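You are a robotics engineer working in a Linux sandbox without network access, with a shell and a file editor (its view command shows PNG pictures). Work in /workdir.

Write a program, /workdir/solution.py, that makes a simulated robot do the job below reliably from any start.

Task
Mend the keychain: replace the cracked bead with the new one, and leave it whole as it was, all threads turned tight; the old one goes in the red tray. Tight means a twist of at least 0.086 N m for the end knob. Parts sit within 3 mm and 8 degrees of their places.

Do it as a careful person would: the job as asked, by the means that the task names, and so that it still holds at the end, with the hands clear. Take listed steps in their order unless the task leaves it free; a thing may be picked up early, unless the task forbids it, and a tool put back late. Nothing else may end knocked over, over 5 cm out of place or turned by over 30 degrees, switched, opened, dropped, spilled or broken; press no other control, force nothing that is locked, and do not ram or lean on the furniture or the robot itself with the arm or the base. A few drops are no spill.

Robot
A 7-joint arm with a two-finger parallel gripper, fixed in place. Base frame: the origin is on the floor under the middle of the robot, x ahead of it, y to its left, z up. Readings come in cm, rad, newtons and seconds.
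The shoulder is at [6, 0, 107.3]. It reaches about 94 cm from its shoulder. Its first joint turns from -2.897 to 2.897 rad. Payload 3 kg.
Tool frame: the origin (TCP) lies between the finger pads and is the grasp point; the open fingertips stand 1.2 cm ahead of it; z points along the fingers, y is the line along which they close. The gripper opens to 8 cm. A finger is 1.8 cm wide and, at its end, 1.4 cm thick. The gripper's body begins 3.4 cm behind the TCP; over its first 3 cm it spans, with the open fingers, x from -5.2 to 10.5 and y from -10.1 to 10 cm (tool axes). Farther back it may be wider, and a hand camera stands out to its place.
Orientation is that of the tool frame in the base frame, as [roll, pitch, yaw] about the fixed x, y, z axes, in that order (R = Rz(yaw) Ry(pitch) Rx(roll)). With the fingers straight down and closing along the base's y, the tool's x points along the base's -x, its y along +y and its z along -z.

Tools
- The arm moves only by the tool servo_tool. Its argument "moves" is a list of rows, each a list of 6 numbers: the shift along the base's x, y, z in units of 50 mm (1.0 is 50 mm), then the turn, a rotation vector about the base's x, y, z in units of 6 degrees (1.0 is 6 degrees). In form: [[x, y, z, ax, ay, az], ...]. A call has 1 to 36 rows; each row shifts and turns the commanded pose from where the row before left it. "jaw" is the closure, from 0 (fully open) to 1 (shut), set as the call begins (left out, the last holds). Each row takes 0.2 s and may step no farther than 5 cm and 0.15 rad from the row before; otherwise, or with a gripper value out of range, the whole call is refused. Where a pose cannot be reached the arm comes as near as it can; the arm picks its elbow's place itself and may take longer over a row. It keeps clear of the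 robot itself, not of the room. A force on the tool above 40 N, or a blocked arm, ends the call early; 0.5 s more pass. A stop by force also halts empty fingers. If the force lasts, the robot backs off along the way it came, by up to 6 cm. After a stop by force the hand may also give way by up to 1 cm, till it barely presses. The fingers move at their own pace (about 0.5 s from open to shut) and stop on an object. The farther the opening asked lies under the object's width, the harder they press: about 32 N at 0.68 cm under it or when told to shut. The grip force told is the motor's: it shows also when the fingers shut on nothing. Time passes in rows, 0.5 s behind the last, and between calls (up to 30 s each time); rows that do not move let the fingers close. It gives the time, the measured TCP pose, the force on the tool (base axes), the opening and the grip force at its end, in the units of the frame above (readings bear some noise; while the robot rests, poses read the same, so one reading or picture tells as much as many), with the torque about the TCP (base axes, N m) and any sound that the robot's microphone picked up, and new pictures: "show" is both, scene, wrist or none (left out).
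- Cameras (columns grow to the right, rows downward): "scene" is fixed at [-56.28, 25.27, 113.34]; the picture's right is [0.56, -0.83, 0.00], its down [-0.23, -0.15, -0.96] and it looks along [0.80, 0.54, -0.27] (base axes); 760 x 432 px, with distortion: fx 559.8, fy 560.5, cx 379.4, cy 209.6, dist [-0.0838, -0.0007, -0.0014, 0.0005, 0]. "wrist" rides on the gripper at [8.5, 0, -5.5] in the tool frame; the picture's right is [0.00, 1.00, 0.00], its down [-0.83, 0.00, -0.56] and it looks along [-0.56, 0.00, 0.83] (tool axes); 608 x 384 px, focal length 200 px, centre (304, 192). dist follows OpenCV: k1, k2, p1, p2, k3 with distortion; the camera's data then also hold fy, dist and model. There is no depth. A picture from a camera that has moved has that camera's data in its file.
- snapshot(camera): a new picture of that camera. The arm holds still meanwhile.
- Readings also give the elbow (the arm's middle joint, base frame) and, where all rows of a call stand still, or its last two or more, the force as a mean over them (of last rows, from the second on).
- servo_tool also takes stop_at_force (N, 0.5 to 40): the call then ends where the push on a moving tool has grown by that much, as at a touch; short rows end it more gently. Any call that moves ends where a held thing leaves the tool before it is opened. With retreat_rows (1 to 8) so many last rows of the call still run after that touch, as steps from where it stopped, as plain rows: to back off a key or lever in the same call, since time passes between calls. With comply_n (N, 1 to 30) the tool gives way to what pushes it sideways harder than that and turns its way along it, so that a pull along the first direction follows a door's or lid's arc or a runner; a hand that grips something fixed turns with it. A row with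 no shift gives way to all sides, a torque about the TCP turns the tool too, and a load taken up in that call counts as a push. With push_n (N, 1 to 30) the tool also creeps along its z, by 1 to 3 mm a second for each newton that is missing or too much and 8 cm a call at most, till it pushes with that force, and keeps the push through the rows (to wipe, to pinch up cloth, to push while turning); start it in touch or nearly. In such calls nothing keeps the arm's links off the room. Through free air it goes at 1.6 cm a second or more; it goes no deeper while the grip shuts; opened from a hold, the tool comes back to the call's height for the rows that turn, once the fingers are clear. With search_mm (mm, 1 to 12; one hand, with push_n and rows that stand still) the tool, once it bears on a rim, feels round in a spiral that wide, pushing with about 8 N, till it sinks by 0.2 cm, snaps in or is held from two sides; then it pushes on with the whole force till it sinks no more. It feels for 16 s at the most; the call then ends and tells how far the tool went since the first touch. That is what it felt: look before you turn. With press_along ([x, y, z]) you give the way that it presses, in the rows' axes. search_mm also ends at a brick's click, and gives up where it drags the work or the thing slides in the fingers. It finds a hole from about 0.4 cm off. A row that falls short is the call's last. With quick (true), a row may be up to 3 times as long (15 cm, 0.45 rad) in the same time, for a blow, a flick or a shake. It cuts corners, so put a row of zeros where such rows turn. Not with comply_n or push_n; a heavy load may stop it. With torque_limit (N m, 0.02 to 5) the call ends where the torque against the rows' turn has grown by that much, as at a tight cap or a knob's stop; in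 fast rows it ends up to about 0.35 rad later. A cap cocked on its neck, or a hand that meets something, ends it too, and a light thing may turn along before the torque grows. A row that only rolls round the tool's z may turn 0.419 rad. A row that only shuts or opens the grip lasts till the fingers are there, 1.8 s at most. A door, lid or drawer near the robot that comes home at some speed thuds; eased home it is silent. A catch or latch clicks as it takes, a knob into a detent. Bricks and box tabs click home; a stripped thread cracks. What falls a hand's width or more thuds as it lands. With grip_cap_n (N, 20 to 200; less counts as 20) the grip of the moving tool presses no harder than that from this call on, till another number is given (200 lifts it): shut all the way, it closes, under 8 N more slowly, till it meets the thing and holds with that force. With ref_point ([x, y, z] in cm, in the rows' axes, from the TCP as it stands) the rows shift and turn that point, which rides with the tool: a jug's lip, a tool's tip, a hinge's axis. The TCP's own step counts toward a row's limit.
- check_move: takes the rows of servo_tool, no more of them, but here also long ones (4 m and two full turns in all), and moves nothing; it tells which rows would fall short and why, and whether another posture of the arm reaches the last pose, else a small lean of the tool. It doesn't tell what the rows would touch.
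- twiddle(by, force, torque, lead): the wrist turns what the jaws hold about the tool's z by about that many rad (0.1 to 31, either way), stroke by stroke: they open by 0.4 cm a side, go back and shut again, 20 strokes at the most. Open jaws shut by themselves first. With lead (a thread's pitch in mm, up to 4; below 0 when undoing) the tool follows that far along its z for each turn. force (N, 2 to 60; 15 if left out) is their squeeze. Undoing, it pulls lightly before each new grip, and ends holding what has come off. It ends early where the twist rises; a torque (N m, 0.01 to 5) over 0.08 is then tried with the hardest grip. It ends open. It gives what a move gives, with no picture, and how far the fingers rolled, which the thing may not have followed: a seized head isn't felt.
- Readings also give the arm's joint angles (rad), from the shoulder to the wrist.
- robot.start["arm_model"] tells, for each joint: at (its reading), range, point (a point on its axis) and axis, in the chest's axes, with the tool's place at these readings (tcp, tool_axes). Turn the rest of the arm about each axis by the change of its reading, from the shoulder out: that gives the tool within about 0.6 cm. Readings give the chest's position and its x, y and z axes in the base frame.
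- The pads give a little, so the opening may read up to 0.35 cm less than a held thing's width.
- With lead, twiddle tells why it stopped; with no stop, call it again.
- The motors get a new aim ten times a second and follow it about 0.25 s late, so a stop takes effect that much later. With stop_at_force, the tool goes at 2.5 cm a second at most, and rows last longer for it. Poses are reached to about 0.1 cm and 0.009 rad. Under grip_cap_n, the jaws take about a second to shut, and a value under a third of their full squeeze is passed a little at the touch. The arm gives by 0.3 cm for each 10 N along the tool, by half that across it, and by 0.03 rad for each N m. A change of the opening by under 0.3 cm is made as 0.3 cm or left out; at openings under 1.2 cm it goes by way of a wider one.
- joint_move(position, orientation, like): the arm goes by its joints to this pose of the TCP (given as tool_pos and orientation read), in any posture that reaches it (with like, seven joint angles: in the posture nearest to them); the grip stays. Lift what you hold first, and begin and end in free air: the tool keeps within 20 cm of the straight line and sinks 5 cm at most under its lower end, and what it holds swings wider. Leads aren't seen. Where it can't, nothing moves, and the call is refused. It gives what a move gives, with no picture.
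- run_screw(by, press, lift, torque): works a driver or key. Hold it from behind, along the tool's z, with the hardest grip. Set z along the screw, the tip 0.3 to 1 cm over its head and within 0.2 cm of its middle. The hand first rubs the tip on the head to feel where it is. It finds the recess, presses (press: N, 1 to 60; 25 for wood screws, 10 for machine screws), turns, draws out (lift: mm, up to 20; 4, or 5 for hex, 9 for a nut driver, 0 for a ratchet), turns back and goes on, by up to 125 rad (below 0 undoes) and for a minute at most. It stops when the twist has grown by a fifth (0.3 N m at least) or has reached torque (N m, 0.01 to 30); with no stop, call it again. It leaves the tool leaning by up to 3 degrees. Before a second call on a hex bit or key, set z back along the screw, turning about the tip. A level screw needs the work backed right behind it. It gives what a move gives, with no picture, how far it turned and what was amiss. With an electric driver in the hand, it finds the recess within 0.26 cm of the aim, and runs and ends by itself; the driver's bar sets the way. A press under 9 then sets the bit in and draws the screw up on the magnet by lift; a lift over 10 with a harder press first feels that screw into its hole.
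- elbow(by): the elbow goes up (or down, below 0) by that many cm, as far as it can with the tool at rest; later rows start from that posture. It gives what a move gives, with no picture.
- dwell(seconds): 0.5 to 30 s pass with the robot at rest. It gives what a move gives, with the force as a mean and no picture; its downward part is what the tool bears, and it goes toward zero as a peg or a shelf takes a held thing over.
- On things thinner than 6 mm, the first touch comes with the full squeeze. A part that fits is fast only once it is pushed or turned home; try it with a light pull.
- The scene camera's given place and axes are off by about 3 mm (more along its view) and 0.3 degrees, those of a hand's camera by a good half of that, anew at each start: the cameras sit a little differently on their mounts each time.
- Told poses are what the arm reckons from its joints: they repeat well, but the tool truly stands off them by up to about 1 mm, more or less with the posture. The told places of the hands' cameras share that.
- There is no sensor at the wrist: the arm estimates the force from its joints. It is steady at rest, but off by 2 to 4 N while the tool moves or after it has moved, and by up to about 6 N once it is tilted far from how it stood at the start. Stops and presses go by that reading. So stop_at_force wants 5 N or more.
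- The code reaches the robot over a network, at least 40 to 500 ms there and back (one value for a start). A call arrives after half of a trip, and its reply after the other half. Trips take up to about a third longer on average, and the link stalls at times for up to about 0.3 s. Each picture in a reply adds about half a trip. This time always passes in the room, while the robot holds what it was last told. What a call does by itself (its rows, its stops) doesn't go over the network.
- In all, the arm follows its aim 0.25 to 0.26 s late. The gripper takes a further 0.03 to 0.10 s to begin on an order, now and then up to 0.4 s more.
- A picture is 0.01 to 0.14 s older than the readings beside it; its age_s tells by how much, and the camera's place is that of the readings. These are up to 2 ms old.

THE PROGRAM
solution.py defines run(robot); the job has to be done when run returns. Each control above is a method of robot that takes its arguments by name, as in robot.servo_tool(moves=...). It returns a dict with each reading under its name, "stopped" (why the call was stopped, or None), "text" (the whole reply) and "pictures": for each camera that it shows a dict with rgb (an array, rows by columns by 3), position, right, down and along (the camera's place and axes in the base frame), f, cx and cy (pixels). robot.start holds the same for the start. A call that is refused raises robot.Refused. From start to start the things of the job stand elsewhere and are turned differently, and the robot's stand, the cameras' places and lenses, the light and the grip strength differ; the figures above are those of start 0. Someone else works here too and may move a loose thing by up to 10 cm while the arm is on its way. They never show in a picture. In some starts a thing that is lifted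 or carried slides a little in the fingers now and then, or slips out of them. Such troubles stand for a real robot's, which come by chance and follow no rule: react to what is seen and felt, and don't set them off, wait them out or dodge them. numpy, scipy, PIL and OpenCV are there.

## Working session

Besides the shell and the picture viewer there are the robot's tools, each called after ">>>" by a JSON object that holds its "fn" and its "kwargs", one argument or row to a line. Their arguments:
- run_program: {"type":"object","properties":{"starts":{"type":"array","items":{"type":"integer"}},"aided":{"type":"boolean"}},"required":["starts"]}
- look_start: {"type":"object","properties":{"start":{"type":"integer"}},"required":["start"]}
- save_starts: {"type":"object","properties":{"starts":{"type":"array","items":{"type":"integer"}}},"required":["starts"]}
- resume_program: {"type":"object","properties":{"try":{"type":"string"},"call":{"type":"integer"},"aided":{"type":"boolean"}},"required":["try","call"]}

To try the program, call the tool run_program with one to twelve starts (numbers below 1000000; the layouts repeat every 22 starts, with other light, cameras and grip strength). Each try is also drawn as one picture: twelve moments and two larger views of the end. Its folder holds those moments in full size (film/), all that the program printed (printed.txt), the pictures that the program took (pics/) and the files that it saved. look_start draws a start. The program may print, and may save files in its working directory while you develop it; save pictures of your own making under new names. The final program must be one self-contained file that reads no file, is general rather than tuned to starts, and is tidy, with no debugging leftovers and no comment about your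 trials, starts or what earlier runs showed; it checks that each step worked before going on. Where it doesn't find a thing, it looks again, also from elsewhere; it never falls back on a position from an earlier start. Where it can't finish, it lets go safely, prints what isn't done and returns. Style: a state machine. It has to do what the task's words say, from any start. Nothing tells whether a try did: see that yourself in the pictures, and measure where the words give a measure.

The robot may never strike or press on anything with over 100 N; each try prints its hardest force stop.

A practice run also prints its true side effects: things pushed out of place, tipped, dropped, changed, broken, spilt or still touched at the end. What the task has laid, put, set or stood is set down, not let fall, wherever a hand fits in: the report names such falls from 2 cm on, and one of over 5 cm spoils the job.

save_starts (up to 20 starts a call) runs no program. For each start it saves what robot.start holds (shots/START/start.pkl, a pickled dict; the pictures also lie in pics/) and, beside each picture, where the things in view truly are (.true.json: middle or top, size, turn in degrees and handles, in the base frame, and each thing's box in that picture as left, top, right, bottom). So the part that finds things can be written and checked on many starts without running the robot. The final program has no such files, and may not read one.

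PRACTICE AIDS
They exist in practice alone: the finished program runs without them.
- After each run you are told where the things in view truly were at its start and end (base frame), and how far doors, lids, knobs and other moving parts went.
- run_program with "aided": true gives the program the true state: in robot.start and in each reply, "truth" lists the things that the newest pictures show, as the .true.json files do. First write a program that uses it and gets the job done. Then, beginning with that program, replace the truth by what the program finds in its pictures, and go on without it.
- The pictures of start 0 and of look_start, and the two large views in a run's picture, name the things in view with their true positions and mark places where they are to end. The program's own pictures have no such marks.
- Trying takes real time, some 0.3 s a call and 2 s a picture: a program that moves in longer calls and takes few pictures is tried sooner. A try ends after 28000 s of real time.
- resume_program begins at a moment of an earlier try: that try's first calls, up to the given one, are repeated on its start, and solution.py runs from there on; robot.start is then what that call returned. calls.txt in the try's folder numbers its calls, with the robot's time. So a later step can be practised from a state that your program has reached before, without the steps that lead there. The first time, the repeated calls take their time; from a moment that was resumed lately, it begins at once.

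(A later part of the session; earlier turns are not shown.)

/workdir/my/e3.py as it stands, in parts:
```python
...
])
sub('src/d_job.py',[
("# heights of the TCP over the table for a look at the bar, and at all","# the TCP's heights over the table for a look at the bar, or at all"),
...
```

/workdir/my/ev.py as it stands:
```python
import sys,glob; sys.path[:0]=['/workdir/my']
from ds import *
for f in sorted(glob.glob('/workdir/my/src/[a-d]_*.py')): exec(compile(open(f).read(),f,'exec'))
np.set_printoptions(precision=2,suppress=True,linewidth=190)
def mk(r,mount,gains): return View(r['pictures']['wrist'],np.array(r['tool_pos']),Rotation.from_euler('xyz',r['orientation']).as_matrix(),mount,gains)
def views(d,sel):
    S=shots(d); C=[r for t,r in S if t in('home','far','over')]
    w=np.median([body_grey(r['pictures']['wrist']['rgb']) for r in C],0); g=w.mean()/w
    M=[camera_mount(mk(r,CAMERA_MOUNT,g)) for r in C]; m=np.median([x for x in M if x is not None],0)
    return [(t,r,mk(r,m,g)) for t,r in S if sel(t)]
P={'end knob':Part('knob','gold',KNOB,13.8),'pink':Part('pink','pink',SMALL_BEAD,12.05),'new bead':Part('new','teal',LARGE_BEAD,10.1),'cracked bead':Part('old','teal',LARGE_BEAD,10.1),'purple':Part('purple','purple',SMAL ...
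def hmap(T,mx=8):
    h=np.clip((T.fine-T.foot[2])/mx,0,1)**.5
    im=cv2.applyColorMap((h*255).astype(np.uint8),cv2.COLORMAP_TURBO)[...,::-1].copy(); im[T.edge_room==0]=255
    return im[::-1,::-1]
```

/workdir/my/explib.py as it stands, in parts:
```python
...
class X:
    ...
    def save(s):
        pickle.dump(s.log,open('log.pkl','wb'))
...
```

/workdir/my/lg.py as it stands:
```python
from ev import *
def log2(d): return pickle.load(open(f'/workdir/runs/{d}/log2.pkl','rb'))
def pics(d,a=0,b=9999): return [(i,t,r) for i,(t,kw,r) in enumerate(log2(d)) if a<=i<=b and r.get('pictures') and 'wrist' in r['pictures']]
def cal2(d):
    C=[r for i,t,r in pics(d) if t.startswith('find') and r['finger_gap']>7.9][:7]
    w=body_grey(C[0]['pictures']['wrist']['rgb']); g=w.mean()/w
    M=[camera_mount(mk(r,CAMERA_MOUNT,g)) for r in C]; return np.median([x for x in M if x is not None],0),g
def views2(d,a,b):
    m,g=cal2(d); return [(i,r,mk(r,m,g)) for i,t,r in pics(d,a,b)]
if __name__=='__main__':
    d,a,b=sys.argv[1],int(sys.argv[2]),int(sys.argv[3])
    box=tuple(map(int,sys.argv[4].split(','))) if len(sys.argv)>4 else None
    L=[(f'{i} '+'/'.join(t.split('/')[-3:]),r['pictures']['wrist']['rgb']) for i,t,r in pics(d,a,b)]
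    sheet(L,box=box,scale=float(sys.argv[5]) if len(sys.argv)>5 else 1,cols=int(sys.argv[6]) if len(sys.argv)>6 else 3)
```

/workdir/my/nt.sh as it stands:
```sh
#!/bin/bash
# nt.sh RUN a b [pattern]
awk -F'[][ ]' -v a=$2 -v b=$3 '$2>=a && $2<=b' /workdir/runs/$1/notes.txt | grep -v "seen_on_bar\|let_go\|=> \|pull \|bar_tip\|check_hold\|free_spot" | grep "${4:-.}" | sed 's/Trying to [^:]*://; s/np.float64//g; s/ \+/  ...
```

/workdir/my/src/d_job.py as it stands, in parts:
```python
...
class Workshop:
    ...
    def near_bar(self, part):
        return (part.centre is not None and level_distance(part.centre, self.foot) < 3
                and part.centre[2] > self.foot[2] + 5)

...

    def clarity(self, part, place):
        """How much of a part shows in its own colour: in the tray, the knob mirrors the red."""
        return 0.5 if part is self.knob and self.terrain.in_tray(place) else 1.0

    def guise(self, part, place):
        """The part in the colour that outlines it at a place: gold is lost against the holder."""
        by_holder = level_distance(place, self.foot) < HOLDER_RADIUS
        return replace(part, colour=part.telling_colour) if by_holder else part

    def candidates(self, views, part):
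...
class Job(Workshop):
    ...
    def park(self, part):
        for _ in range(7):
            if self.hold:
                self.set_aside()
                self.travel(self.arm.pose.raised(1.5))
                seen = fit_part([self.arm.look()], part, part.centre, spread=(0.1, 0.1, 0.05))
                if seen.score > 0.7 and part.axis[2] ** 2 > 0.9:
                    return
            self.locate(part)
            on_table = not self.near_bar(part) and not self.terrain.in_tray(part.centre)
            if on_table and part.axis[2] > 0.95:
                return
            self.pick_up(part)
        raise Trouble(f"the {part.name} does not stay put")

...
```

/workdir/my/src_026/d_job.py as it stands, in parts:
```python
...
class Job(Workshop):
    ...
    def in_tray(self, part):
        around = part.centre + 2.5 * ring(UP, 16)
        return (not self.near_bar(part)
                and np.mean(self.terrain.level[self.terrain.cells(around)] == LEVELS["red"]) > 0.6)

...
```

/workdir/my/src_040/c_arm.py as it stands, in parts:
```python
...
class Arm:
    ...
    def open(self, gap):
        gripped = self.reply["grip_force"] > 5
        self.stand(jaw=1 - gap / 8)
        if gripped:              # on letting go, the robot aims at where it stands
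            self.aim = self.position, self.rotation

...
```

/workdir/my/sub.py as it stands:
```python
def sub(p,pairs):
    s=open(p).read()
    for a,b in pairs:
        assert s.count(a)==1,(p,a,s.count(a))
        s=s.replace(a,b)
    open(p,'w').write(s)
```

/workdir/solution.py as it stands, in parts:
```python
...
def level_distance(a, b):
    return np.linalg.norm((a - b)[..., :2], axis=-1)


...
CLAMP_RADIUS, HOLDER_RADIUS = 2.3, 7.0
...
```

>>> {"fn": "run_program", "kwargs": {
  "starts": [1,2,3,6,7,11],
  "aided": true
}}

```text
start 1: the program ran to its end; ended at 824 s after 367 calls; force stops 0; side effects: none; picture: runs/042_start1/film.png
truly, at the start (base frame, cm): small bead middle [2.0, 66.5, 79.5], turned 0.0 degrees; small bead middle [2.0, 66.5, 81.2], turned 0.0 degrees; spacer bead middle [2.0, 66.5, 82.5], turned 0.0 degrees; new bead middle [-11.9, 63.2, 75.7], turned 33.0 degrees; small bead middle [2.0, 66.5, 86.0], turned 0.0 degrees; end knob middle [2.0, 66.5, 87.8], turned 0.0 degrees; cracked bead middle [2.0, 66.5, 84.1], turned 0.0 degrees; red tray top [21.0, 65.5, 74.4], turned 0.0 degrees; keychain bar middle [2.0, 66.5, 81.3], turned 0.0 degrees; bead peg board middle [-20.1, 61.1, 74.7], turned 33.0 degrees; large bead middle [-14.8, 67.8, 75.7], turned 33.0 degrees
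truly, at the end (base frame, cm): small bead middle [2.1, 66.5, 79.5], turned 3.0 degrees; small bead middle [2.1, 66.5, 81.2], turned 3.0 degrees; spacer bead middle [2.1, 66.5, 82.5], turned 3.0 degrees; new bead middle [-11.9, 63.2, 75.7], turned 33.0 degrees; small bead middle [-11.4, 55.7, 74.8], turned -25.0 degrees; end knob middle [5.2, 67.6, 75.9], turned -161.0 degrees; cracked bead middle [2.1, 66.5, 84.1], turned 3.0 degrees; red tray top [21.0, 65.5, 74.4], turned 0.0 degrees; keychain bar middle [2.1, 66.5, 81.3], turned 3.0 degrees; large bead middle [-14.8, 67.8, 75.7], turned 33.0 degrees; scrap tray middle [21.0, 65.5, 74.9], turned 0.0 degrees; bead peg board middle [-20.1, 61.1, 74.7], turned 33.0 degrees
0 troubles; end 6 of 6

start 2: the program ran to its end; ended at 921 s after 452 calls; force stops 0; side effects: none; picture: runs/042_start2/film.png
truly, at the start (base frame, cm): small bead middle [2.0, 66.5, 79.5], turned 0.0 degrees; small bead middle [2.0, 66.5, 81.2], turned 0.0 degrees; spacer bead middle [2.0, 66.5, 82.5], turned 0.0 degrees; new bead middle [-8.7, 62.5, 75.7], turned 13.0 degrees; small bead middle [2.0, 66.5, 86.0], turned 0.0 degrees; end knob middle [2.0, 66.5, 87.8], turned 0.0 degrees; cracked bead middle [2.0, 66.5, 84.1], turned 0.0 degrees; red tray top [21.0, 65.5, 74.4], turned 0.0 degrees; bead peg board middle [-17.2, 63.2, 74.7], turned 13.0 degrees; large bead middle [-9.9, 67.7, 75.7], turned 13.0 degrees; keychain bar middle [2.0, 66.5, 81.3], turned 0.0 degrees
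truly, at the end (base frame, cm): small bead middle [2.0, 66.5, 79.5], turned 3.0 degrees; small bead middle [2.0, 66.5, 81.2], turned 3.0 degrees; spacer bead middle [2.0, 66.5, 82.5], turned 3.0 degrees; new bead middle [-8.7, 62.5, 75.7], turned 13.0 degrees; small bead middle [-24.4, 72.0, 74.8], turned 103.0 degrees; end knob middle [-1.5, 65.3, 75.9], turned 160.0 degrees; cracked bead middle [2.0, 66.5, 84.1], turned 3.0 degrees; red tray top [21.0, 65.5, 74.4], turned 0.0 degrees; keychain bar middle [2.0, 66.5, 81.3], turned 3.0 degrees; large bead middle [-9.9, 67.7, 75.7], turned 13.0 degrees; scrap tray middle [21.0, 65.5, 74.9], turned 0.0 degrees; bead peg board middle [-17.2, 63.2, 74.7], turned 13.0 degrees; leaflet middle [6.0, 87.1, 87.3], turned -11.0 degrees
2 troubles; end 6 of 6

start 3: the program ran to its end; ended at 820 s after 368 calls; force stops 0; side effects: none; picture: runs/042_start3/film.png
truly, at the start (base frame, cm): small bead middle [12.0, 66.5, 79.5], turned 0.0 degrees; small bead middle [12.0, 66.5, 81.2], turned 0.0 degrees; spacer bead middle [12.0, 66.5, 82.5], turned 0.0 degrees; new bead middle [1.1, 63.6, 75.7], turned 16.0 degrees; small bead middle [12.0, 66.5, 86.0], turned 0.0 degrees; end knob middle [12.0, 66.5, 87.8], turned 0.0 degrees; cracked bead middle [12.0, 66.5, 84.1], turned 0.0 degrees; red tray top [31.0, 65.5, 74.4], turned 0.0 degrees; bead peg board middle [-7.5, 63.9, 74.7], turned 16.0 degrees; keychain bar middle [12.0, 66.5, 81.3], turned 0.0 degrees; large bead middle [-0.4, 68.7, 75.7], turned 16.0 degrees
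truly, at the end (base frame, cm): small bead middle [12.0, 66.5, 79.5], turned 3.0 degrees; small bead middle [12.0, 66.5, 81.2], turned 3.0 degrees; new bead middle [1.1, 63.6, 75.7], turned 16.0 degrees; small bead middle [26.2, 56.3, 74.8], turned 0.0 degrees; end knob middle [14.1, 63.8, 75.9], turned -179.0 degrees; cracked bead middle [12.0, 66.5, 84.1], turned 3.0 degrees; red tray top [31.0, 65.5, 74.4], turned 0.0 degrees; keychain bar middle [12.0, 66.5, 81.3], turned 3.0 degrees; large bead middle [-0.4, 68.7, 75.7], turned 16.0 degrees; bead peg board middle [-7.5, 63.9, 74.7], turned 16.0 degrees; scrap tray middle [31.0, 65.5, 74.9], turned 0.0 degrees
0 troubles; end 6 of 6

start 6: the program ran to its end; ended at 1098 s after 428 calls; force stops 0; side effects: none; picture: runs/042_start6/film.png
truly, at the start (base frame, cm): small bead middle [48.4, 52.7, 79.5], turned -45.0 degrees; small bead middle [48.4, 52.7, 81.2], turned -45.0 degrees; spacer bead middle [48.4, 52.7, 82.5], turned -45.0 degrees; new bead middle [36.2, 43.2, 75.7], turned -43.0 degrees; small bead middle [48.4, 52.7, 86.0], turned -45.0 degrees; end knob middle [48.4, 52.7, 87.8], turned -45.0 degrees; cracked bead middle [48.4, 52.7, 84.1], turned -45.0 degrees; red tray top [61.2, 38.5, 74.4], turned -45.0 degrees; large bead middle [39.9, 47.1, 75.7], turned -43.0 degrees; bead peg board middle [32.2, 50.7, 74.7], turned -43.0 degrees; keychain bar middle [48.4, 52.7, 81.3], turned -45.0 degrees; scrap tray middle [61.2, 38.5, 74.9], turned -45.0 degrees
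truly, at the end (base frame, cm): small bead middle [48.4, 52.7, 79.5], turned -42.0 degrees; small bead middle [48.4, 52.7, 81.2], turned -42.0 degrees; spacer bead middle [48.4, 52.7, 82.5], turned -42.0 degrees; new bead middle [36.2, 43.2, 75.7], turned -43.0 degrees; small bead middle [36.2, 67.7, 74.8], turned 58.0 degrees; end knob middle [46.2, 55.6, 75.9], turned -20.0 degrees; cracked bead middle [48.4, 52.7, 84.1], turned -42.0 degrees; red tray top [61.2, 38.5, 74.4], turned -45.0 degrees; large bead middle [39.9, 47.1, 75.7], turned -43.0 degrees; keychain bar middle [48.4, 52.7, 81.3], turned -42.0 degrees; bead peg board middle [32.2, 50.7, 74.7], turned -43.0 degrees; scrap tray middle [61.2, 38.5, 74.9], turned -45.0 degrees
2 troubles; end 6 of 6

start 7: the program ran to its end; ended at 1071 s after 492 calls; force stops 0; side effects: none; picture: runs/042_start7/film.png
truly, at the start (base frame, cm): small bead middle [2.0, 71.5, 79.5], turned 0.0 degrees; small bead middle [2.0, 71.5, 81.2], turned 0.0 degrees; spacer bead middle [2.0, 71.5, 82.5], turned 0.0 degrees; new bead middle [-13.2, 77.1, 75.7], turned 3.0 degrees; small bead middle [2.0, 71.5, 86.0], turned 0.0 degrees; end knob middle [2.0, 71.5, 87.8], turned 0.0 degrees; cracked bead middle [2.0, 71.5, 84.1], turned 0.0 degrees; red tray top [21.0, 70.5, 74.4], turned 0.0 degrees
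truly, at the end (base frame, cm): small bead middle [2.0, 71.5, 79.5], turned 3.0 degrees; small bead middle [2.0, 71.5, 81.2], turned 3.0 degrees; spacer bead middle [2.0, 71.5, 82.5], turned 3.0 degrees; new bead middle [-13.2, 77.1, 75.7], turned 3.0 degrees; small bead middle [5.3, 71.8, 75.8], turned 19.0 degrees; end knob middle [5.1, 68.5, 75.9], turned -125.0 degrees; cracked bead middle [2.0, 71.5, 84.1], turned 3.0 degrees; red tray top [21.0, 70.5, 74.4], turned 0.0 degrees; keychain bar middle [2.0, 71.5, 81.3], turned 3.0 degrees; scrap tray middle [21.0, 70.5, 74.9], turned 0.0 degrees; large bead middle [-13.5, 82.5, 75.7], turned 3.0 degrees; leaflet middle [14.3, 92.2, 87.3], turned -12.0 degrees
8 troubles; end 4 of 6

start 11: the program ran to its end; ended at 1826 s after 805 calls; force stops 0; side effects: none; picture: runs/042_start11/film.png
truly, at the start (base frame, cm): small bead middle [48.4, 45.6, 79.5], turned -45.0 degrees; small bead middle [48.4, 45.6, 81.2], turned -45.0 degrees; spacer bead middle [48.4, 45.6, 82.5], turned -45.0 degrees; new bead middle [38.7, 57.8, 75.7], turned -22.0 degrees; small bead middle [48.4, 45.6, 86.0], turned -45.0 degrees; end knob middle [48.4, 45.6, 87.8], turned -45.0 degrees; cracked bead middle [48.4, 45.6, 84.1], turned -45.0 degrees; red tray top [44.6, 37.7, 74.4], turned -41.0 degrees; keychain bar middle [48.4, 45.6, 81.3], turned -45.0 degrees; scrap tray middle [44.6, 37.7, 74.9], turned -41.0 degrees
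truly, at the end (base frame, cm): small bead middle [48.5, 45.6, 79.5], turned -42.0 degrees; small bead middle [48.5, 45.6, 81.2], turned -42.0 degrees; spacer bead middle [48.5, 45.6, 82.5], turned -42.0 degrees; new bead middle [38.7, 57.8, 75.7], turned -22.0 degrees; small bead middle [48.5, 45.6, 86.0], turned -42.0 degrees; end knob middle [47.6, 43.0, 76.0], turned -135.0 degrees; cracked bead middle [48.5, 45.6, 84.1], turned -43.0 degrees; red tray top [44.6, 37.7, 74.4], turned -41.0 degrees; keychain bar middle [48.5, 45.6, 81.3], turned -42.0 degrees; scrap tray middle [44.6, 37.7, 74.9], turned -41.0 degrees; large bead middle [40.8, 62.8, 75.7], turned -22.0 degrees; bead peg board middle [32.2, 63.4, 74.7], turned -22.0 degrees
8 troubles; end 1 of 6
```

```bash
cd /workdir/my && for s in 7 11; do echo == $s; ./nt.sh 042_start$s 100 900 . 150 | head -48; done
```

```text
== 7
[122 202] BG [-0.18 0. 0.35] turn -1.70 pitch -0.48 gap 3.3 room 0.3
[125 220] INJECT [0. 4.]
[136 245] end knob at [-1.81 71.4 76.76] -> [-1.4 71.36 76.01] tilt 0 | err [ 0. -0.04 0.11] tilt 0 yaw 125.0
[136 245] BG [-0.85 0.02 0.33] turn -1.71 pitch -0.48 gap 3.3 room 0.4
[145 274] take end knob [-0.39 0. 0.88] [-0.46 -0. -0.89] gap 1.92
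[162 311] end knob at [-8.67 65.96 74.99] -> [-8.6 65.94 74.94] tilt 0 | err [-0. 0.04 0.04] tilt 0 yaw 148.0
[162 311] BG [0. 0. 0.4] turn -1.70 pitch 0.00 gap 3.3 room 5.3
[169 330] take end knob [-0.14 -0. 0.3 ] [ 0. 0. -1.] gap 1.86
[170 331] BG [ 0.74 -0.09 0.13] turn 1.46 pitch -0.48 gap 3.3 room 0.5
[172 350] INJECT [-0.5 -3.5]
[192 383] survey (False,) tray [10. 9.]
[200 405] end knob at [ 6.07 71.22 76.2 ] -> [ 5.65 71.36 75.99] tilt 0 | err [ 0.05 -0.04 0.09] tilt 0 yaw -41.0
[200 405] BG [0.58 0.02 0.47] turn 1.61 pitch -0.48 gap 3.3 room 0.3
[206 423] take end knob [-0.29 0. 0.73] [-0.46 -0. -0.89] gap 1.88
[224 463] end knob at [11.47 64.04 74.97] -> [11.48 64.04 74.91] tilt 0 | err [0.08 0.04 0.01] tilt 0 yaw -62.0
[224 463] BG [0. 0. 0.4] turn 1.75 pitch 0.00 gap 3.3 room 4.2
[230 478] take end knob [-0.02 -0. 0.43] [ 0. -0. -1.] gap 1.88
[231 479] BG [ 0.49 -0.56 0.13] turn 0.71 pitch -0.48 gap 3.3 room 0.7
[233 494] INJECT [-2.5 -3. ]
[245 520] end knob at [ 5.59 68.8 76.46] -> [ 5.16 69.13 75.94] tilt 0 | err [-0.04 0.03 0.04] tilt 0 yaw -115.0
[258 541] take pink bead [-0.04 0. 0.4 ] [-0. -0. -1.] gap 1.84
[260 547] BG [0.8 0.28 0.33] turn 1.91 pitch -0.48 gap 3.4 room 0.4
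[262 560] INJECT [-0. -3.5]
[282 595] survey (False,) tray [ 8.61 10.57]
[290 613] pink bead at [ 5.54 71.69 76.2 ] -> [ 5.33 71.78 75.88] tilt 0 | err [ 0.03 -0.02 0.08] tilt 0 yaw 19.0
[290 613] BG [0.83 0.16 0.33] turn 1.76 pitch -0.48 gap 3.4 room 0.3
[295 632] >> T the fingers met something beside the pink bead
[306 656] pink bead at [ 5.33 71.78 75.88] -> [ 5.32 71.76 75.89] tilt 0 | err [ 0.02 -0.04 0.09] tilt 0 yaw 19.0
[306 656] BG [0.83 0.16 0.33] turn 1.76 pitch -0.48 gap 3.4 room 0.2
[311 676] >> T the fingers met something beside the pink bead
[322 700] pink bead at [ 5.32 71.76 75.89] -> [ 5.32 71.78 75.92] tilt 0 | err [ 0.02 -0.02 0.12] tilt 0 yaw 19.0
[322 700] BG [ 1.2 -0.5 0.54] turn 2.37 pitch -0.32 gap 5.8 room 0.4
[322 700] roll_free [0.71 0.71 0. ]((1.6315998389230963), (0.002000012907194811))
[327 720] >> T the fingers met something beside the pink bead
[346 753] survey (False,) tray [ 8.6 10.46]
[354 771] pink bead at [ 5.54 71.69 76.2 ] -> [ 5.34 71.76 75.91] tilt 0 | err [ 0.04 -0.04 0.11] tilt 0 yaw 19.0
[354 771] BG [0.85 0.03 0.33] turn 1.61 pitch -0.48 gap 3.4 room 0.3
[359 788] >> T the fingers met something beside the pink bead
[378 820] survey (False,) tray [10. 8.5]
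[386 838] pink bead at [ 5.54 71.69 76.2 ] -> [ 5.33 71.77 75.88] tilt 0 | err [ 0.03 -0.03 0.08] tilt 0 yaw 19.0
[386 838] BG [0.91 0.85 0.6 ] turn 1.01 pitch -0.48 gap 5.8 room 0.2
[391 855] >> T the fingers met something beside the pink bead
[410 887] survey (False,) tray [10. 8.]
[418 905] pink bead at [ 5.54 71.69 76.2 ] -> [ 5.35 71.75 75.9 ] tilt 0 | err [ 0.05 -0.05 0.1 ] tilt 0 yaw 19.0
[418 905] BG [ 0.84 -0.09 0.33] turn 1.46 pitch -0.48 gap 3.4 room 0.2
[423 923] >> T the fingers met something beside the pink bead
[442 955] survey (False,) tray [10.5 8.5]
[450 974] pink bead at [ 5.54 71.69 76.2 ] -> [ 5.33 71.77 75.88] tilt 0 | err [ 0.03 -0.03 0.08] tilt 0 yaw 19.0
== 11
[110 199] BG [-0.18 0.37 0.29] turn 1.14 pitch 0.32 gap 3.3 room 0.3
[112 212] INJECT [-2.5 3.5]
[143 280] end knob at [44.1 46.55 79.11] no
[159 312] survey (False,) tray [ 8.5 10.5]
[169 340] end knob at [44.87 37.71 74.41] no
[186 380] survey (True,) tray [ 8.5 10.5]
[196 408] end knob at [44.87 37.71 74.41] no
[196 408] >> T the end knob is nowhere to be seen
[226 474] end knob at [44.1 46.55 79.11] no
[242 505] survey (False,) tray [ 8.5 10.5]
[251 531] end knob at [44.87 37.71 74.41] no
[268 572] survey (True,) tray [ 8.5 10.5]
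[278 600] end knob at [44.87 37.71 74.41] no
[278 600] >> T the end knob is nowhere to be seen
[308 666] end knob at [44.1 46.55 79.11] no
[324 696] survey (False,) tray [ 8.5 10.5]
[333 720] end knob at [48.22 43.14 76.21] no
[341 742] end knob at [44.87 37.71 74.41] no
[359 783] survey (True,) tray [ 8.5 10.5]
[370 813] end knob at [44.87 37.71 74.41] no
[370 813] >> T the end knob is nowhere to be seen
[400 878] end knob at [44.1 46.55 79.11] no
[416 909] survey (False,) tray [ 8.5 10.5]
[425 935] end knob at [44.87 37.71 74.41] no
[442 976] survey (True,) tray [ 8.5 10.5]
[452 1004] end knob at [44.87 37.71 74.41] no
[452 1004] >> T the end knob is nowhere to be seen
[482 1070] end knob at [44.1 46.55 79.11] no
[498 1101] survey (False,) tray [ 8.5 10.5]
[507 1128] end knob at [44.87 37.71 74.41] no
[524 1168] survey (True,) tray [ 8.5 10.5]
[534 1193] end knob at [48.22 43.14 76.21] no
[542 1216] end knob at [44.87 37.71 74.41] no
[542 1216] >> T the end knob is nowhere to be seen
[573 1283] end knob at [44.1 46.55 79.11] no
[590 1317] survey (False,) tray [ 8.5 10.5]
[599 1343] end knob at [44.87 37.71 74.41] no
[616 1384] survey (True,) tray [ 8.5 10.5]
[625 1411] end knob at [44.87 37.71 74.41] no
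[625 1411] >> T the end knob is nowhere to be seen
[655 1475] end knob at [44.1 46.55 79.11] no
[672 1508] survey (False,) tray [ 8.5 10.5]
[681 1534] end knob at [44.87 37.71 74.41] no
[698 1574] survey (True,) tray [ 8.5 10.5]
[708 1602] end knob at [44.87 37.71 74.41] no
[708 1602] >> T the end knob is nowhere to be seen
[738 1667] end knob at [44.1 46.55 79.11] no
[754 1698] survey (False,) tray [ 8.5 10.5]
```

```bash
cd /workdir/my && for s in 1 2 3 6; do echo == $s; ./nt.sh 042_start$s 100 900 'INJECT\|>>\| at \|roll' 130 | head -24; done
```

```text
== 1
[113 209] INJECT [-3. 3.]
[124 235] end knob at [-0.77 63.29 76.71] -> [-1.08 61.88 74.9 ] tilt 90 | err [-0.08 -0.02 -0.1 ] tilt 90 yaw -166.0
[152 303] end knob at [-6.48 58.02 75.03] -> [-6.48 57.63 74.88] tilt 0 | err [ 0.02 0.03 -0.02] tilt 0 yaw 29.0
[161 332] INJECT [ 2. -4.]
[189 389] end knob at [ 5.42 67.69 76.14] -> [ 5.11 67.82 75.92] tilt 0 | err [-0.09 0.02 0.02] tilt 0 yaw -127.0
[215 452] end knob at [11.52 57.96 74.94] -> [11.52 57.97 74.89] tilt 0 | err [-0.08 -0.03 -0.01] tilt 0 yaw -176.0
[224 483] INJECT [ 1. -3.5]
[236 512] end knob at [ 5.75 67.74 76.27] -> [ 5.17 67.55 75.88] tilt 0 | err [-0.03 0.05 -0.02] tilt 0 yaw -161.0
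[252 552] INJECT [-0.5 -4. ]
[279 607] pink bead at [10.94 67.52 74.94] -> [11.02 67.34 74.93] tilt 90 | err [-0.08 0.04 0.03] tilt 90 yaw 129.0
[302 655] pink bead at [12.57 57.08 75.14] -> [11.81 56.27 74.86] tilt 0 | err [ 0.01 -0.03 0.06] tilt 0 yaw 102.0
[311 688] INJECT [-1. 4.]
[322 716] pink bead at [-2.03 65.15 76.62] -> [-1.77 65.11 75.85] tilt 0 | err [-0.07 0.01 0.05] tilt 0 yaw -53.0
[349 784] pink bead at [-6.53 57.96 74.84] -> [-6.53 57.99 74.88] tilt 0 | err [-0.03 -0.01 0.08] tilt 0 yaw -47.0
[367 824] >> end 6 of 6
== 2
[110 165] >> T stopped in row 9: the held thing left the tool; the commanded pose is now the measured one
[123 186] end knob at [10.95 67.14 85.94] -> [10.96 67.08 74.89] tilt 0 | err [ 0.06 -0.02 -0.01] tilt 0 yaw 42.0
[132 216] INJECT [-1.5 -4. ]
[144 239] end knob at [ 5.99 65.3 76.73] -> [ 5.46 65.38 75.95] tilt 0 | err [ 0.06 -0.02 0.05] tilt 0 yaw -7.0
[169 300] end knob at [11.52 59.09 74.93] -> [11.55 59.09 74.91] tilt 0 | err [ 0.05 -0.01 0.01] tilt 0 yaw -13.0
[178 331] INJECT [-1. -3.5]
[206 380] end knob at [ 5.61 65.69 75.57] -> [ 5.31 65.74 75.97] tilt 0 | err [ 0.01 -0.06 0.07] tilt 0 yaw -33.0
[230 438] end knob at [11.5 59.01 74.97] -> [11.49 59. 74.89] tilt 0 | err [-0.01 -0. -0.01] tilt 0 yaw -40.0
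[237 454] >> T stopped in row 5: the held thing left the tool; the commanded pose is now the measured one
[250 477] end knob at [11.55 58.82 78.96] -> [11.57 58.82 74.9 ] tilt 0 | err [ 0.07 -0.08 -0. ] tilt 0 yaw -31.0
[259 510] INJECT [-1. 4.]
[270 536] end knob at [-2.1 65.14 76.63] -> [-1.52 65.29 75.86] tilt 0 | err [-0.02 -0.01 -0.04] tilt 0 yaw 160.0
[287 582] INJECT [-3. 3.]
[315 636] pink bead at [-3.95 58.11 74.97] -> [-3.94 58.07 74.94] tilt 90 | err [-0.04 -0.03 0.04] tilt 90 yaw 160.0
[341 697] pink bead at [-9.29 54.77 75.07] -> [-9.84 54.86 74.87] tilt 0 | err [ 0.06 -0.04 0.07] tilt 180 yaw -125.0
[349 722] INJECT [ 2. -3.5]
[361 748] pink bead at [ 5.86 68.54 78.94] no
[385 792] pink bead at [-7.69 78.92 74.97] -> [-7.55 78.74 74.97] tilt 58 | err [ 0.05 0.04 -0.03] tilt 121 yaw 6.0
[411 845] pink bead at [-12.48 74.65 74.98] -> [-12.42 74.53 74.97] tilt 58 | err [-0.02 0.03 -0.03] tilt 59 yaw 98.0
[436 894] pink bead at [-18.32 73.24 75.11] -> [-19.21 72.65 74.87] tilt 0 | err [-0.01 -0.05 0.07] tilt 0 yaw 82.0
[452 921] >> end 6 of 6
== 3
[112 191] INJECT [-2.5 -3. ]
[124 215] end knob at [14.81 63.78 76.76] -> [14.41 63.96 76.03] tilt 0 | err [0.01 0.06 0.13] tilt 0 yaw -100.0
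[149 280] end knob at [20.38 58.81 75.02] -> [20.37 58.82 74.98] tilt 0 | err [0.07 0.02 0.08] tilt 0 yaw -97.0
[158 309] INJECT [-1. -4.]
[188 366] end knob at [15.43 65.24 76.28] -> [15.38 65.4 76.02] tilt 0 | err [ 0.08 -0. 0.12] tilt 0 yaw -109.0
[211 426] end knob at [21.35 58.67 75.01] -> [21.35 58.68 74.99] tilt 0 | err [0.05 0.08 0.09] tilt 0 yaw -124.0
[220 457] INJECT [-2.5 -2.5]
[233 485] end knob at [14.68 63.41 76.55] -> [14.15 63.81 76. ] tilt 0 | err [0.05 0.01 0.1 ] tilt 0 yaw -179.0
[250 530] INJECT [-0. 3.5]
[278 588] pink bead at [ 8.09 67.41 75.68] -> [ 8.18 67.27 75.99] tilt 0 | err [-0.02 0.07 0.19] tilt 0 yaw -174.0
[303 651] pink bead at [ 0.94 76.6 74.98] -> [ 0.98 76.6 74.99] tilt 0 | err [-0.02 0.1 0.19] tilt 0 yaw -151.0
[314 691] INJECT [ 2. -3.]
[325 714] pink bead at [15.33 68.35 76.47] -> [15.11 67.72 75.97] tilt 0 | err [0.01 0.02 0.17] tilt 0 yaw 46.0
[351 784] pink bead at [20.38 58.8 74.95] -> [20.38 58.8 74.99] tilt 0 | err [0.08 0.1 0.19] tilt 0 yaw -3.0
[368 820] >> end 6 of 6
== 6
[111 238] INJECT [ 2. -3.]
[122 269] end knob at [52.31 52.35 76.47] -> [51.92 52.39 75.96] tilt 0 | err [ 0.02 -0.01 0.06] tilt 0 yaw -53.0
[149 350] end knob at [66.03 47.44 74.95] -> [66. 47.44 74.96] tilt 0 | err [-0. 0.04 0.06] tilt 0 yaw -166.0
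[157 384] INJECT [-3. -2.]
[184 448] end knob at [48.1 49.07 75.62] -> [48.43 49.33 76. ] tilt 0 | err [-0.07 0.03 0.1 ] tilt 0 yaw 179.0
[211 522] end knob at [49.18 39.25 75.05] -> [49.17 39.3 74.9 ] tilt 0 | err [-0.03 0. -0. ] tilt 0 yaw 165.0
[220 559] INJECT [1. 3.5]
[231 587] end knob at [45.78 55.97 76.42] -> [46.19 55.58 75.98] tilt 0 | err [-0.01 -0.02 0.08] tilt 0 yaw -20.0
[247 638] INJECT [-2.5 3.5]
[274 703] pink bead at [44.13 52.91 75.62] -> [44.1 52.81 75.96] tilt 0 | err [-0.1 0.01 0.16] tilt 0 yaw 172.0
[302 776] pink bead at [36.91 60.76 74.95] -> [36.94 60.73 74.93] tilt 0 | err [0.04 0.03 0.13] tilt 0 yaw 173.0
[310 804] >> T stopped in row 9: the held thing left the tool; the commanded pose is now the measured one
[339 878] pink bead at [42.19 64.08 74.94] -> [41.92 56.15 75.1 ] tilt 58 | err [ 0.02 -0.05 0.1 ] tilt 59 yaw 0.0
[364 937] pink bead at [36.9 60.68 75.04] -> [36.98 60.62 75.08] tilt 58 | err [-0.02 0.02 0.08] tilt 59 yaw 40.0
[389 1001] pink bead at [32.94 63.82 75.05] -> [32.91 63.87 74.94] tilt 0 | err [ 0.01 -0.03 0.14] tilt 0 yaw 52.0
[397 1024] >> T stopped in row 5: the held thing left the tool; the commanded pose is now the measured one
[411 1053] pink bead at [32.97 63.63 79.24] -> [32.82 63.71 74.93] tilt 0 | err [0.02 0.01 0.13] tilt 0 yaw 43.0
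[428 1098] >> end 6 of 6
```

```bash
cd /workdir/my && cat t46.py; python t46.py 042_start7 291-296 | cut -c1-200; python lg.py 042_start7 283 298 && cp z.png z1.png && python lg.py 042_start11 113 143 100,0,508,300 0.8 6 && python - <<'E'
from PIL import Image
a,b=Image.open('/workdir/my/z1.png'),Image.open('/workdir/my/z.png')
S=Image.new('RGB',(max(a.width,b.width),a.height+b.height)); S.paste(a,(0,0)); S.paste(b,(0,a.height)); S.save('/workdir/my/z.png'); print(S.size)
E
```

```text
from lg import *
d=sys.argv[1]; L=log2(d)
for s in sys.argv[2:]:
    a,b=map(int,s.split('-'))
    for i in range(a,b+1):
        t,kw,r=L[i]
        if 'tool_pos' not in r: continue
        R=Rotation.from_euler('xyz',r['orientation']).as_matrix(); p=Pose(np.array(r['tool_pos']),np.arctan2(-R[0,1],R[1,1]),np.arctan2(R[2,0],-R[2,2]))
        sh=np.array(kw['moves']).sum(0)[:3]*5 if 'moves' in kw else None
        print(i,'/'.join(t.split('/')[-2:]),p.position,'h%.2f p%.2f'%(p.heading,p.pitch),'wrist %.1f'%np.linalg.norm(p.wrist()[0]-SHOULDER),'asked',sh,np.array(r['joint angles']),r['contact_force'],(r['stopped'] or '')[:40])
    print()
291 pick_up/open [ 6.98 76.48 85.31] h-1.86 p-0.00 wrist 67.7 asked [0 0 0] [ 1.39  0.98  0.27  1.15 -0.25  1.04 -2.76] [-0.8, 0.6, 0.8] 
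292 pick_up/travel [ 6.19 71.92 90.73] h-2.95 p-0.48 wrist 65.7 asked [-0.8  -4.55  5.44] [ 1.23  0.83  0.34  1.31  0.23  1.18 -1.96] [0.5, 0.2, 0.5] 
293 feel/move [ 6.19 71.89 80.13] h-2.95 p-0.48 wrist 66.2 asked [ -0.01   0.01 -10.53] [ 1.25  1.    0.31  1.28  0.22  1.05 -2.01] [-0.3, 0.3, 1.2] 
294 pick_up/look [ 6.2  71.89 80.14] h-2.95 p-0.48 wrist 66.2 asked [0 0 0] [ 1.25  1.    0.31  1.28  0.22  1.05 -2.01] [-0.2, 0.4, 1.4] 
295 feel/move [ 6.24 71.94 77.55] h-2.95 p-0.48 wrist 66.6 asked [-0.01  0.01 -3.98] [ 1.25  1.06  0.31  1.25  0.21  1.03 -2.02] [0.7, 1.2, 1.0] stopped in row 9: the force on the tool 
296 recover/open [ 6.24 71.93 77.54] h-2.95 p-0.48 wrist 66.6 asked [0 0 0] [ 1.25  1.06  0.31  1.25  0.21  1.03 -2.02] [0.5, 1.4, 0.0] 

(1956, 1248)
```

View /workdir/my/z.png

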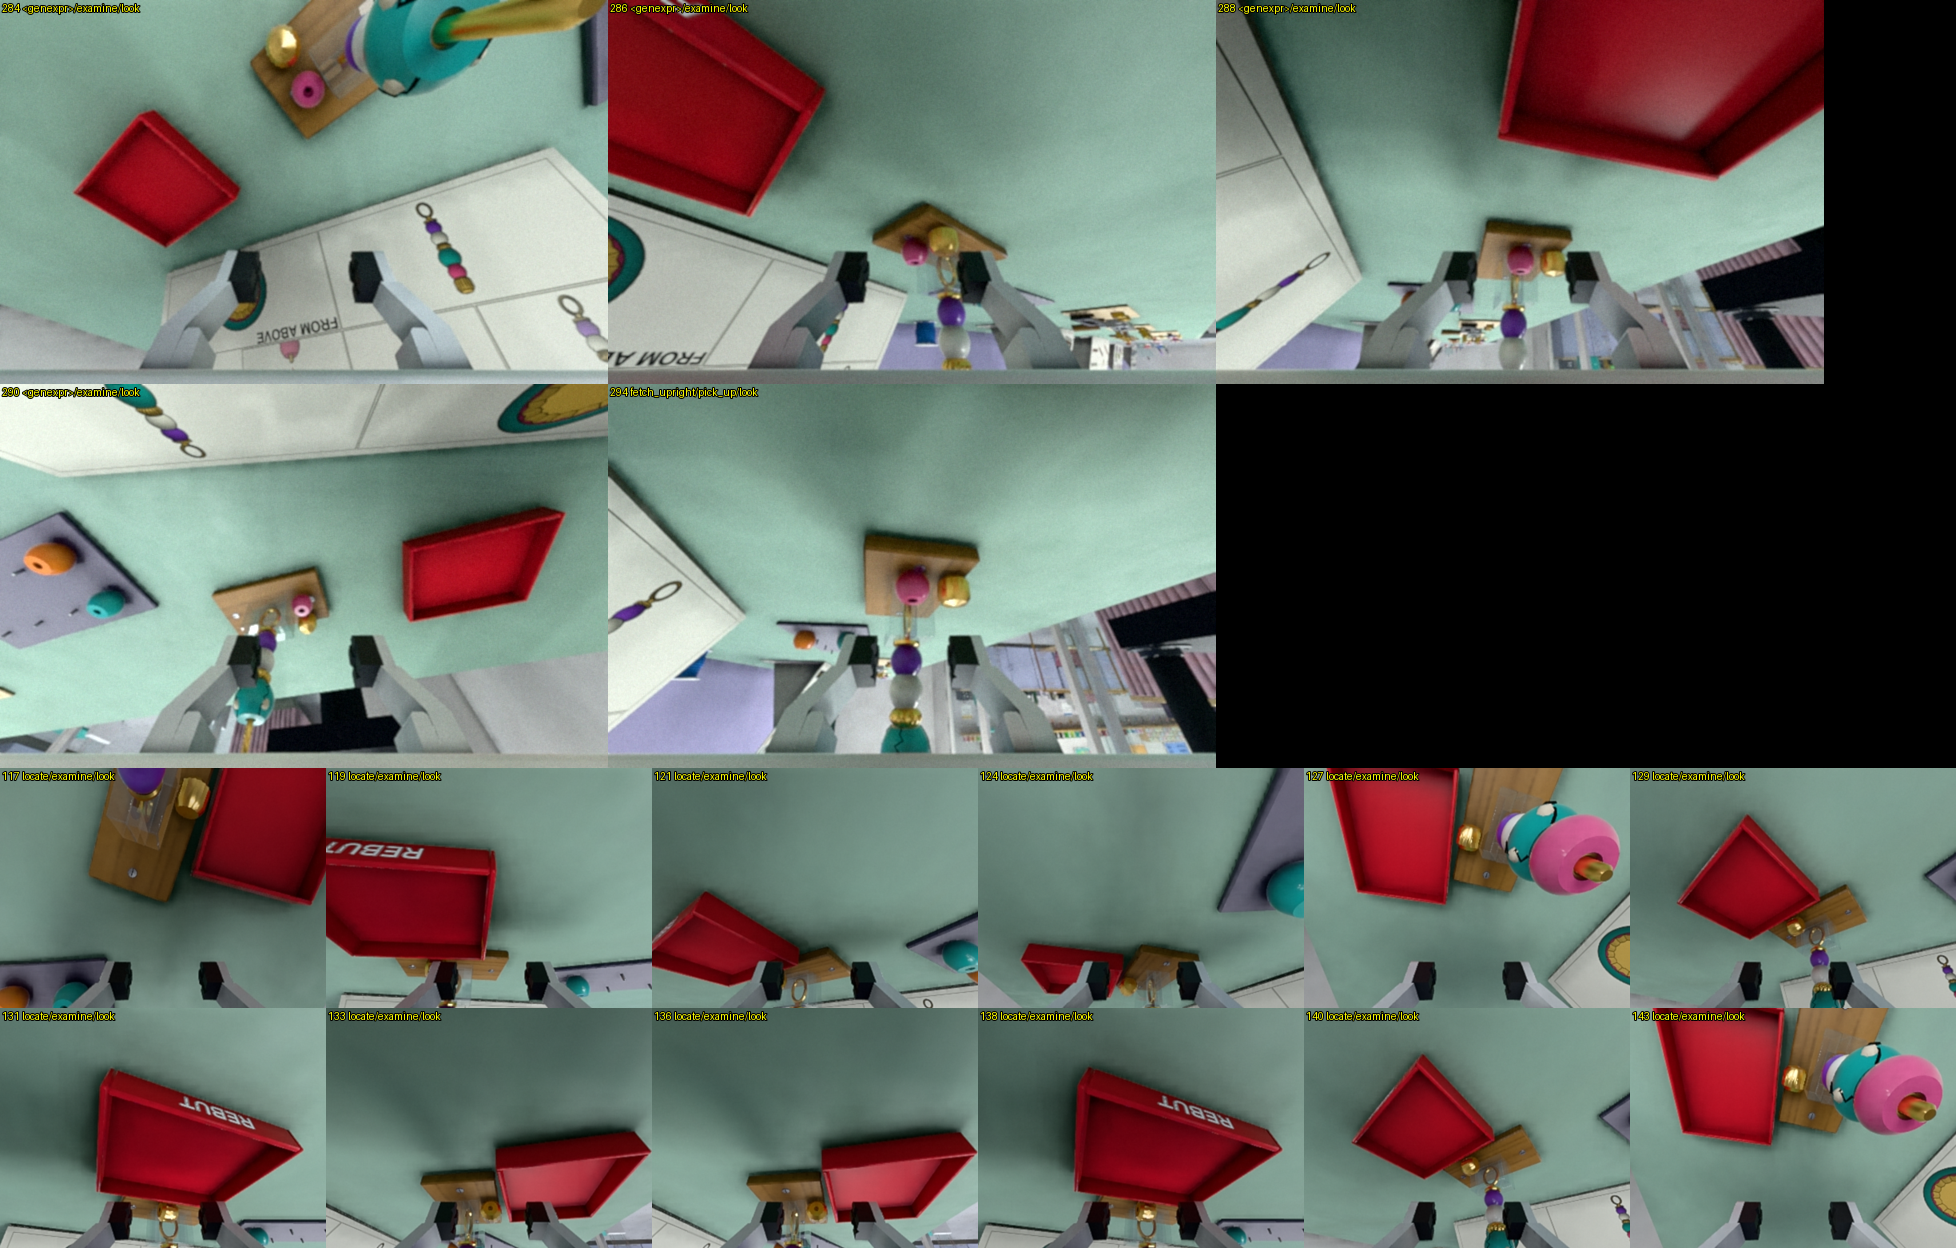

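```bash
cd /workdir/my && python - <<'E'
from sub import sub
sub('src/d_job.py',[
('''    def clarity(self, part, place):
''','''    def by_holder(self, place):
        return level_distance(place, self.foot) < HOLDER_RADIUS

    def clarity(self, part, place):
'''),
('''        by_holder = level_distance(place, self.foot) < HOLDER_RADIUS
        return replace(part, colour=part.telling_colour) if by_holder else part
''','''        return replace(part, colour=part.telling_colour) if self.by_holder(place) else part
'''),
('''            on_table = not self.near_bar(part) and not self.terrain.in_tray(part.centre)
''','''            on_table = not self.by_holder(part.centre) and not self.terrain.in_tray(part.centre)
'''),
])
E
./build.sh final; cd ..; awk 'length>100' solution.py | wc -l; python -m pyflakes solution.py 2>&1 | head; grep -n "open(\|pickle\|truth\|start [0-9]" solution.py | grep -v "arm.open\|def open" ; cp solution.py my/final_a.py
```

```text
1561 ../solution.py
0
python3.13: No module named pyflakes
```

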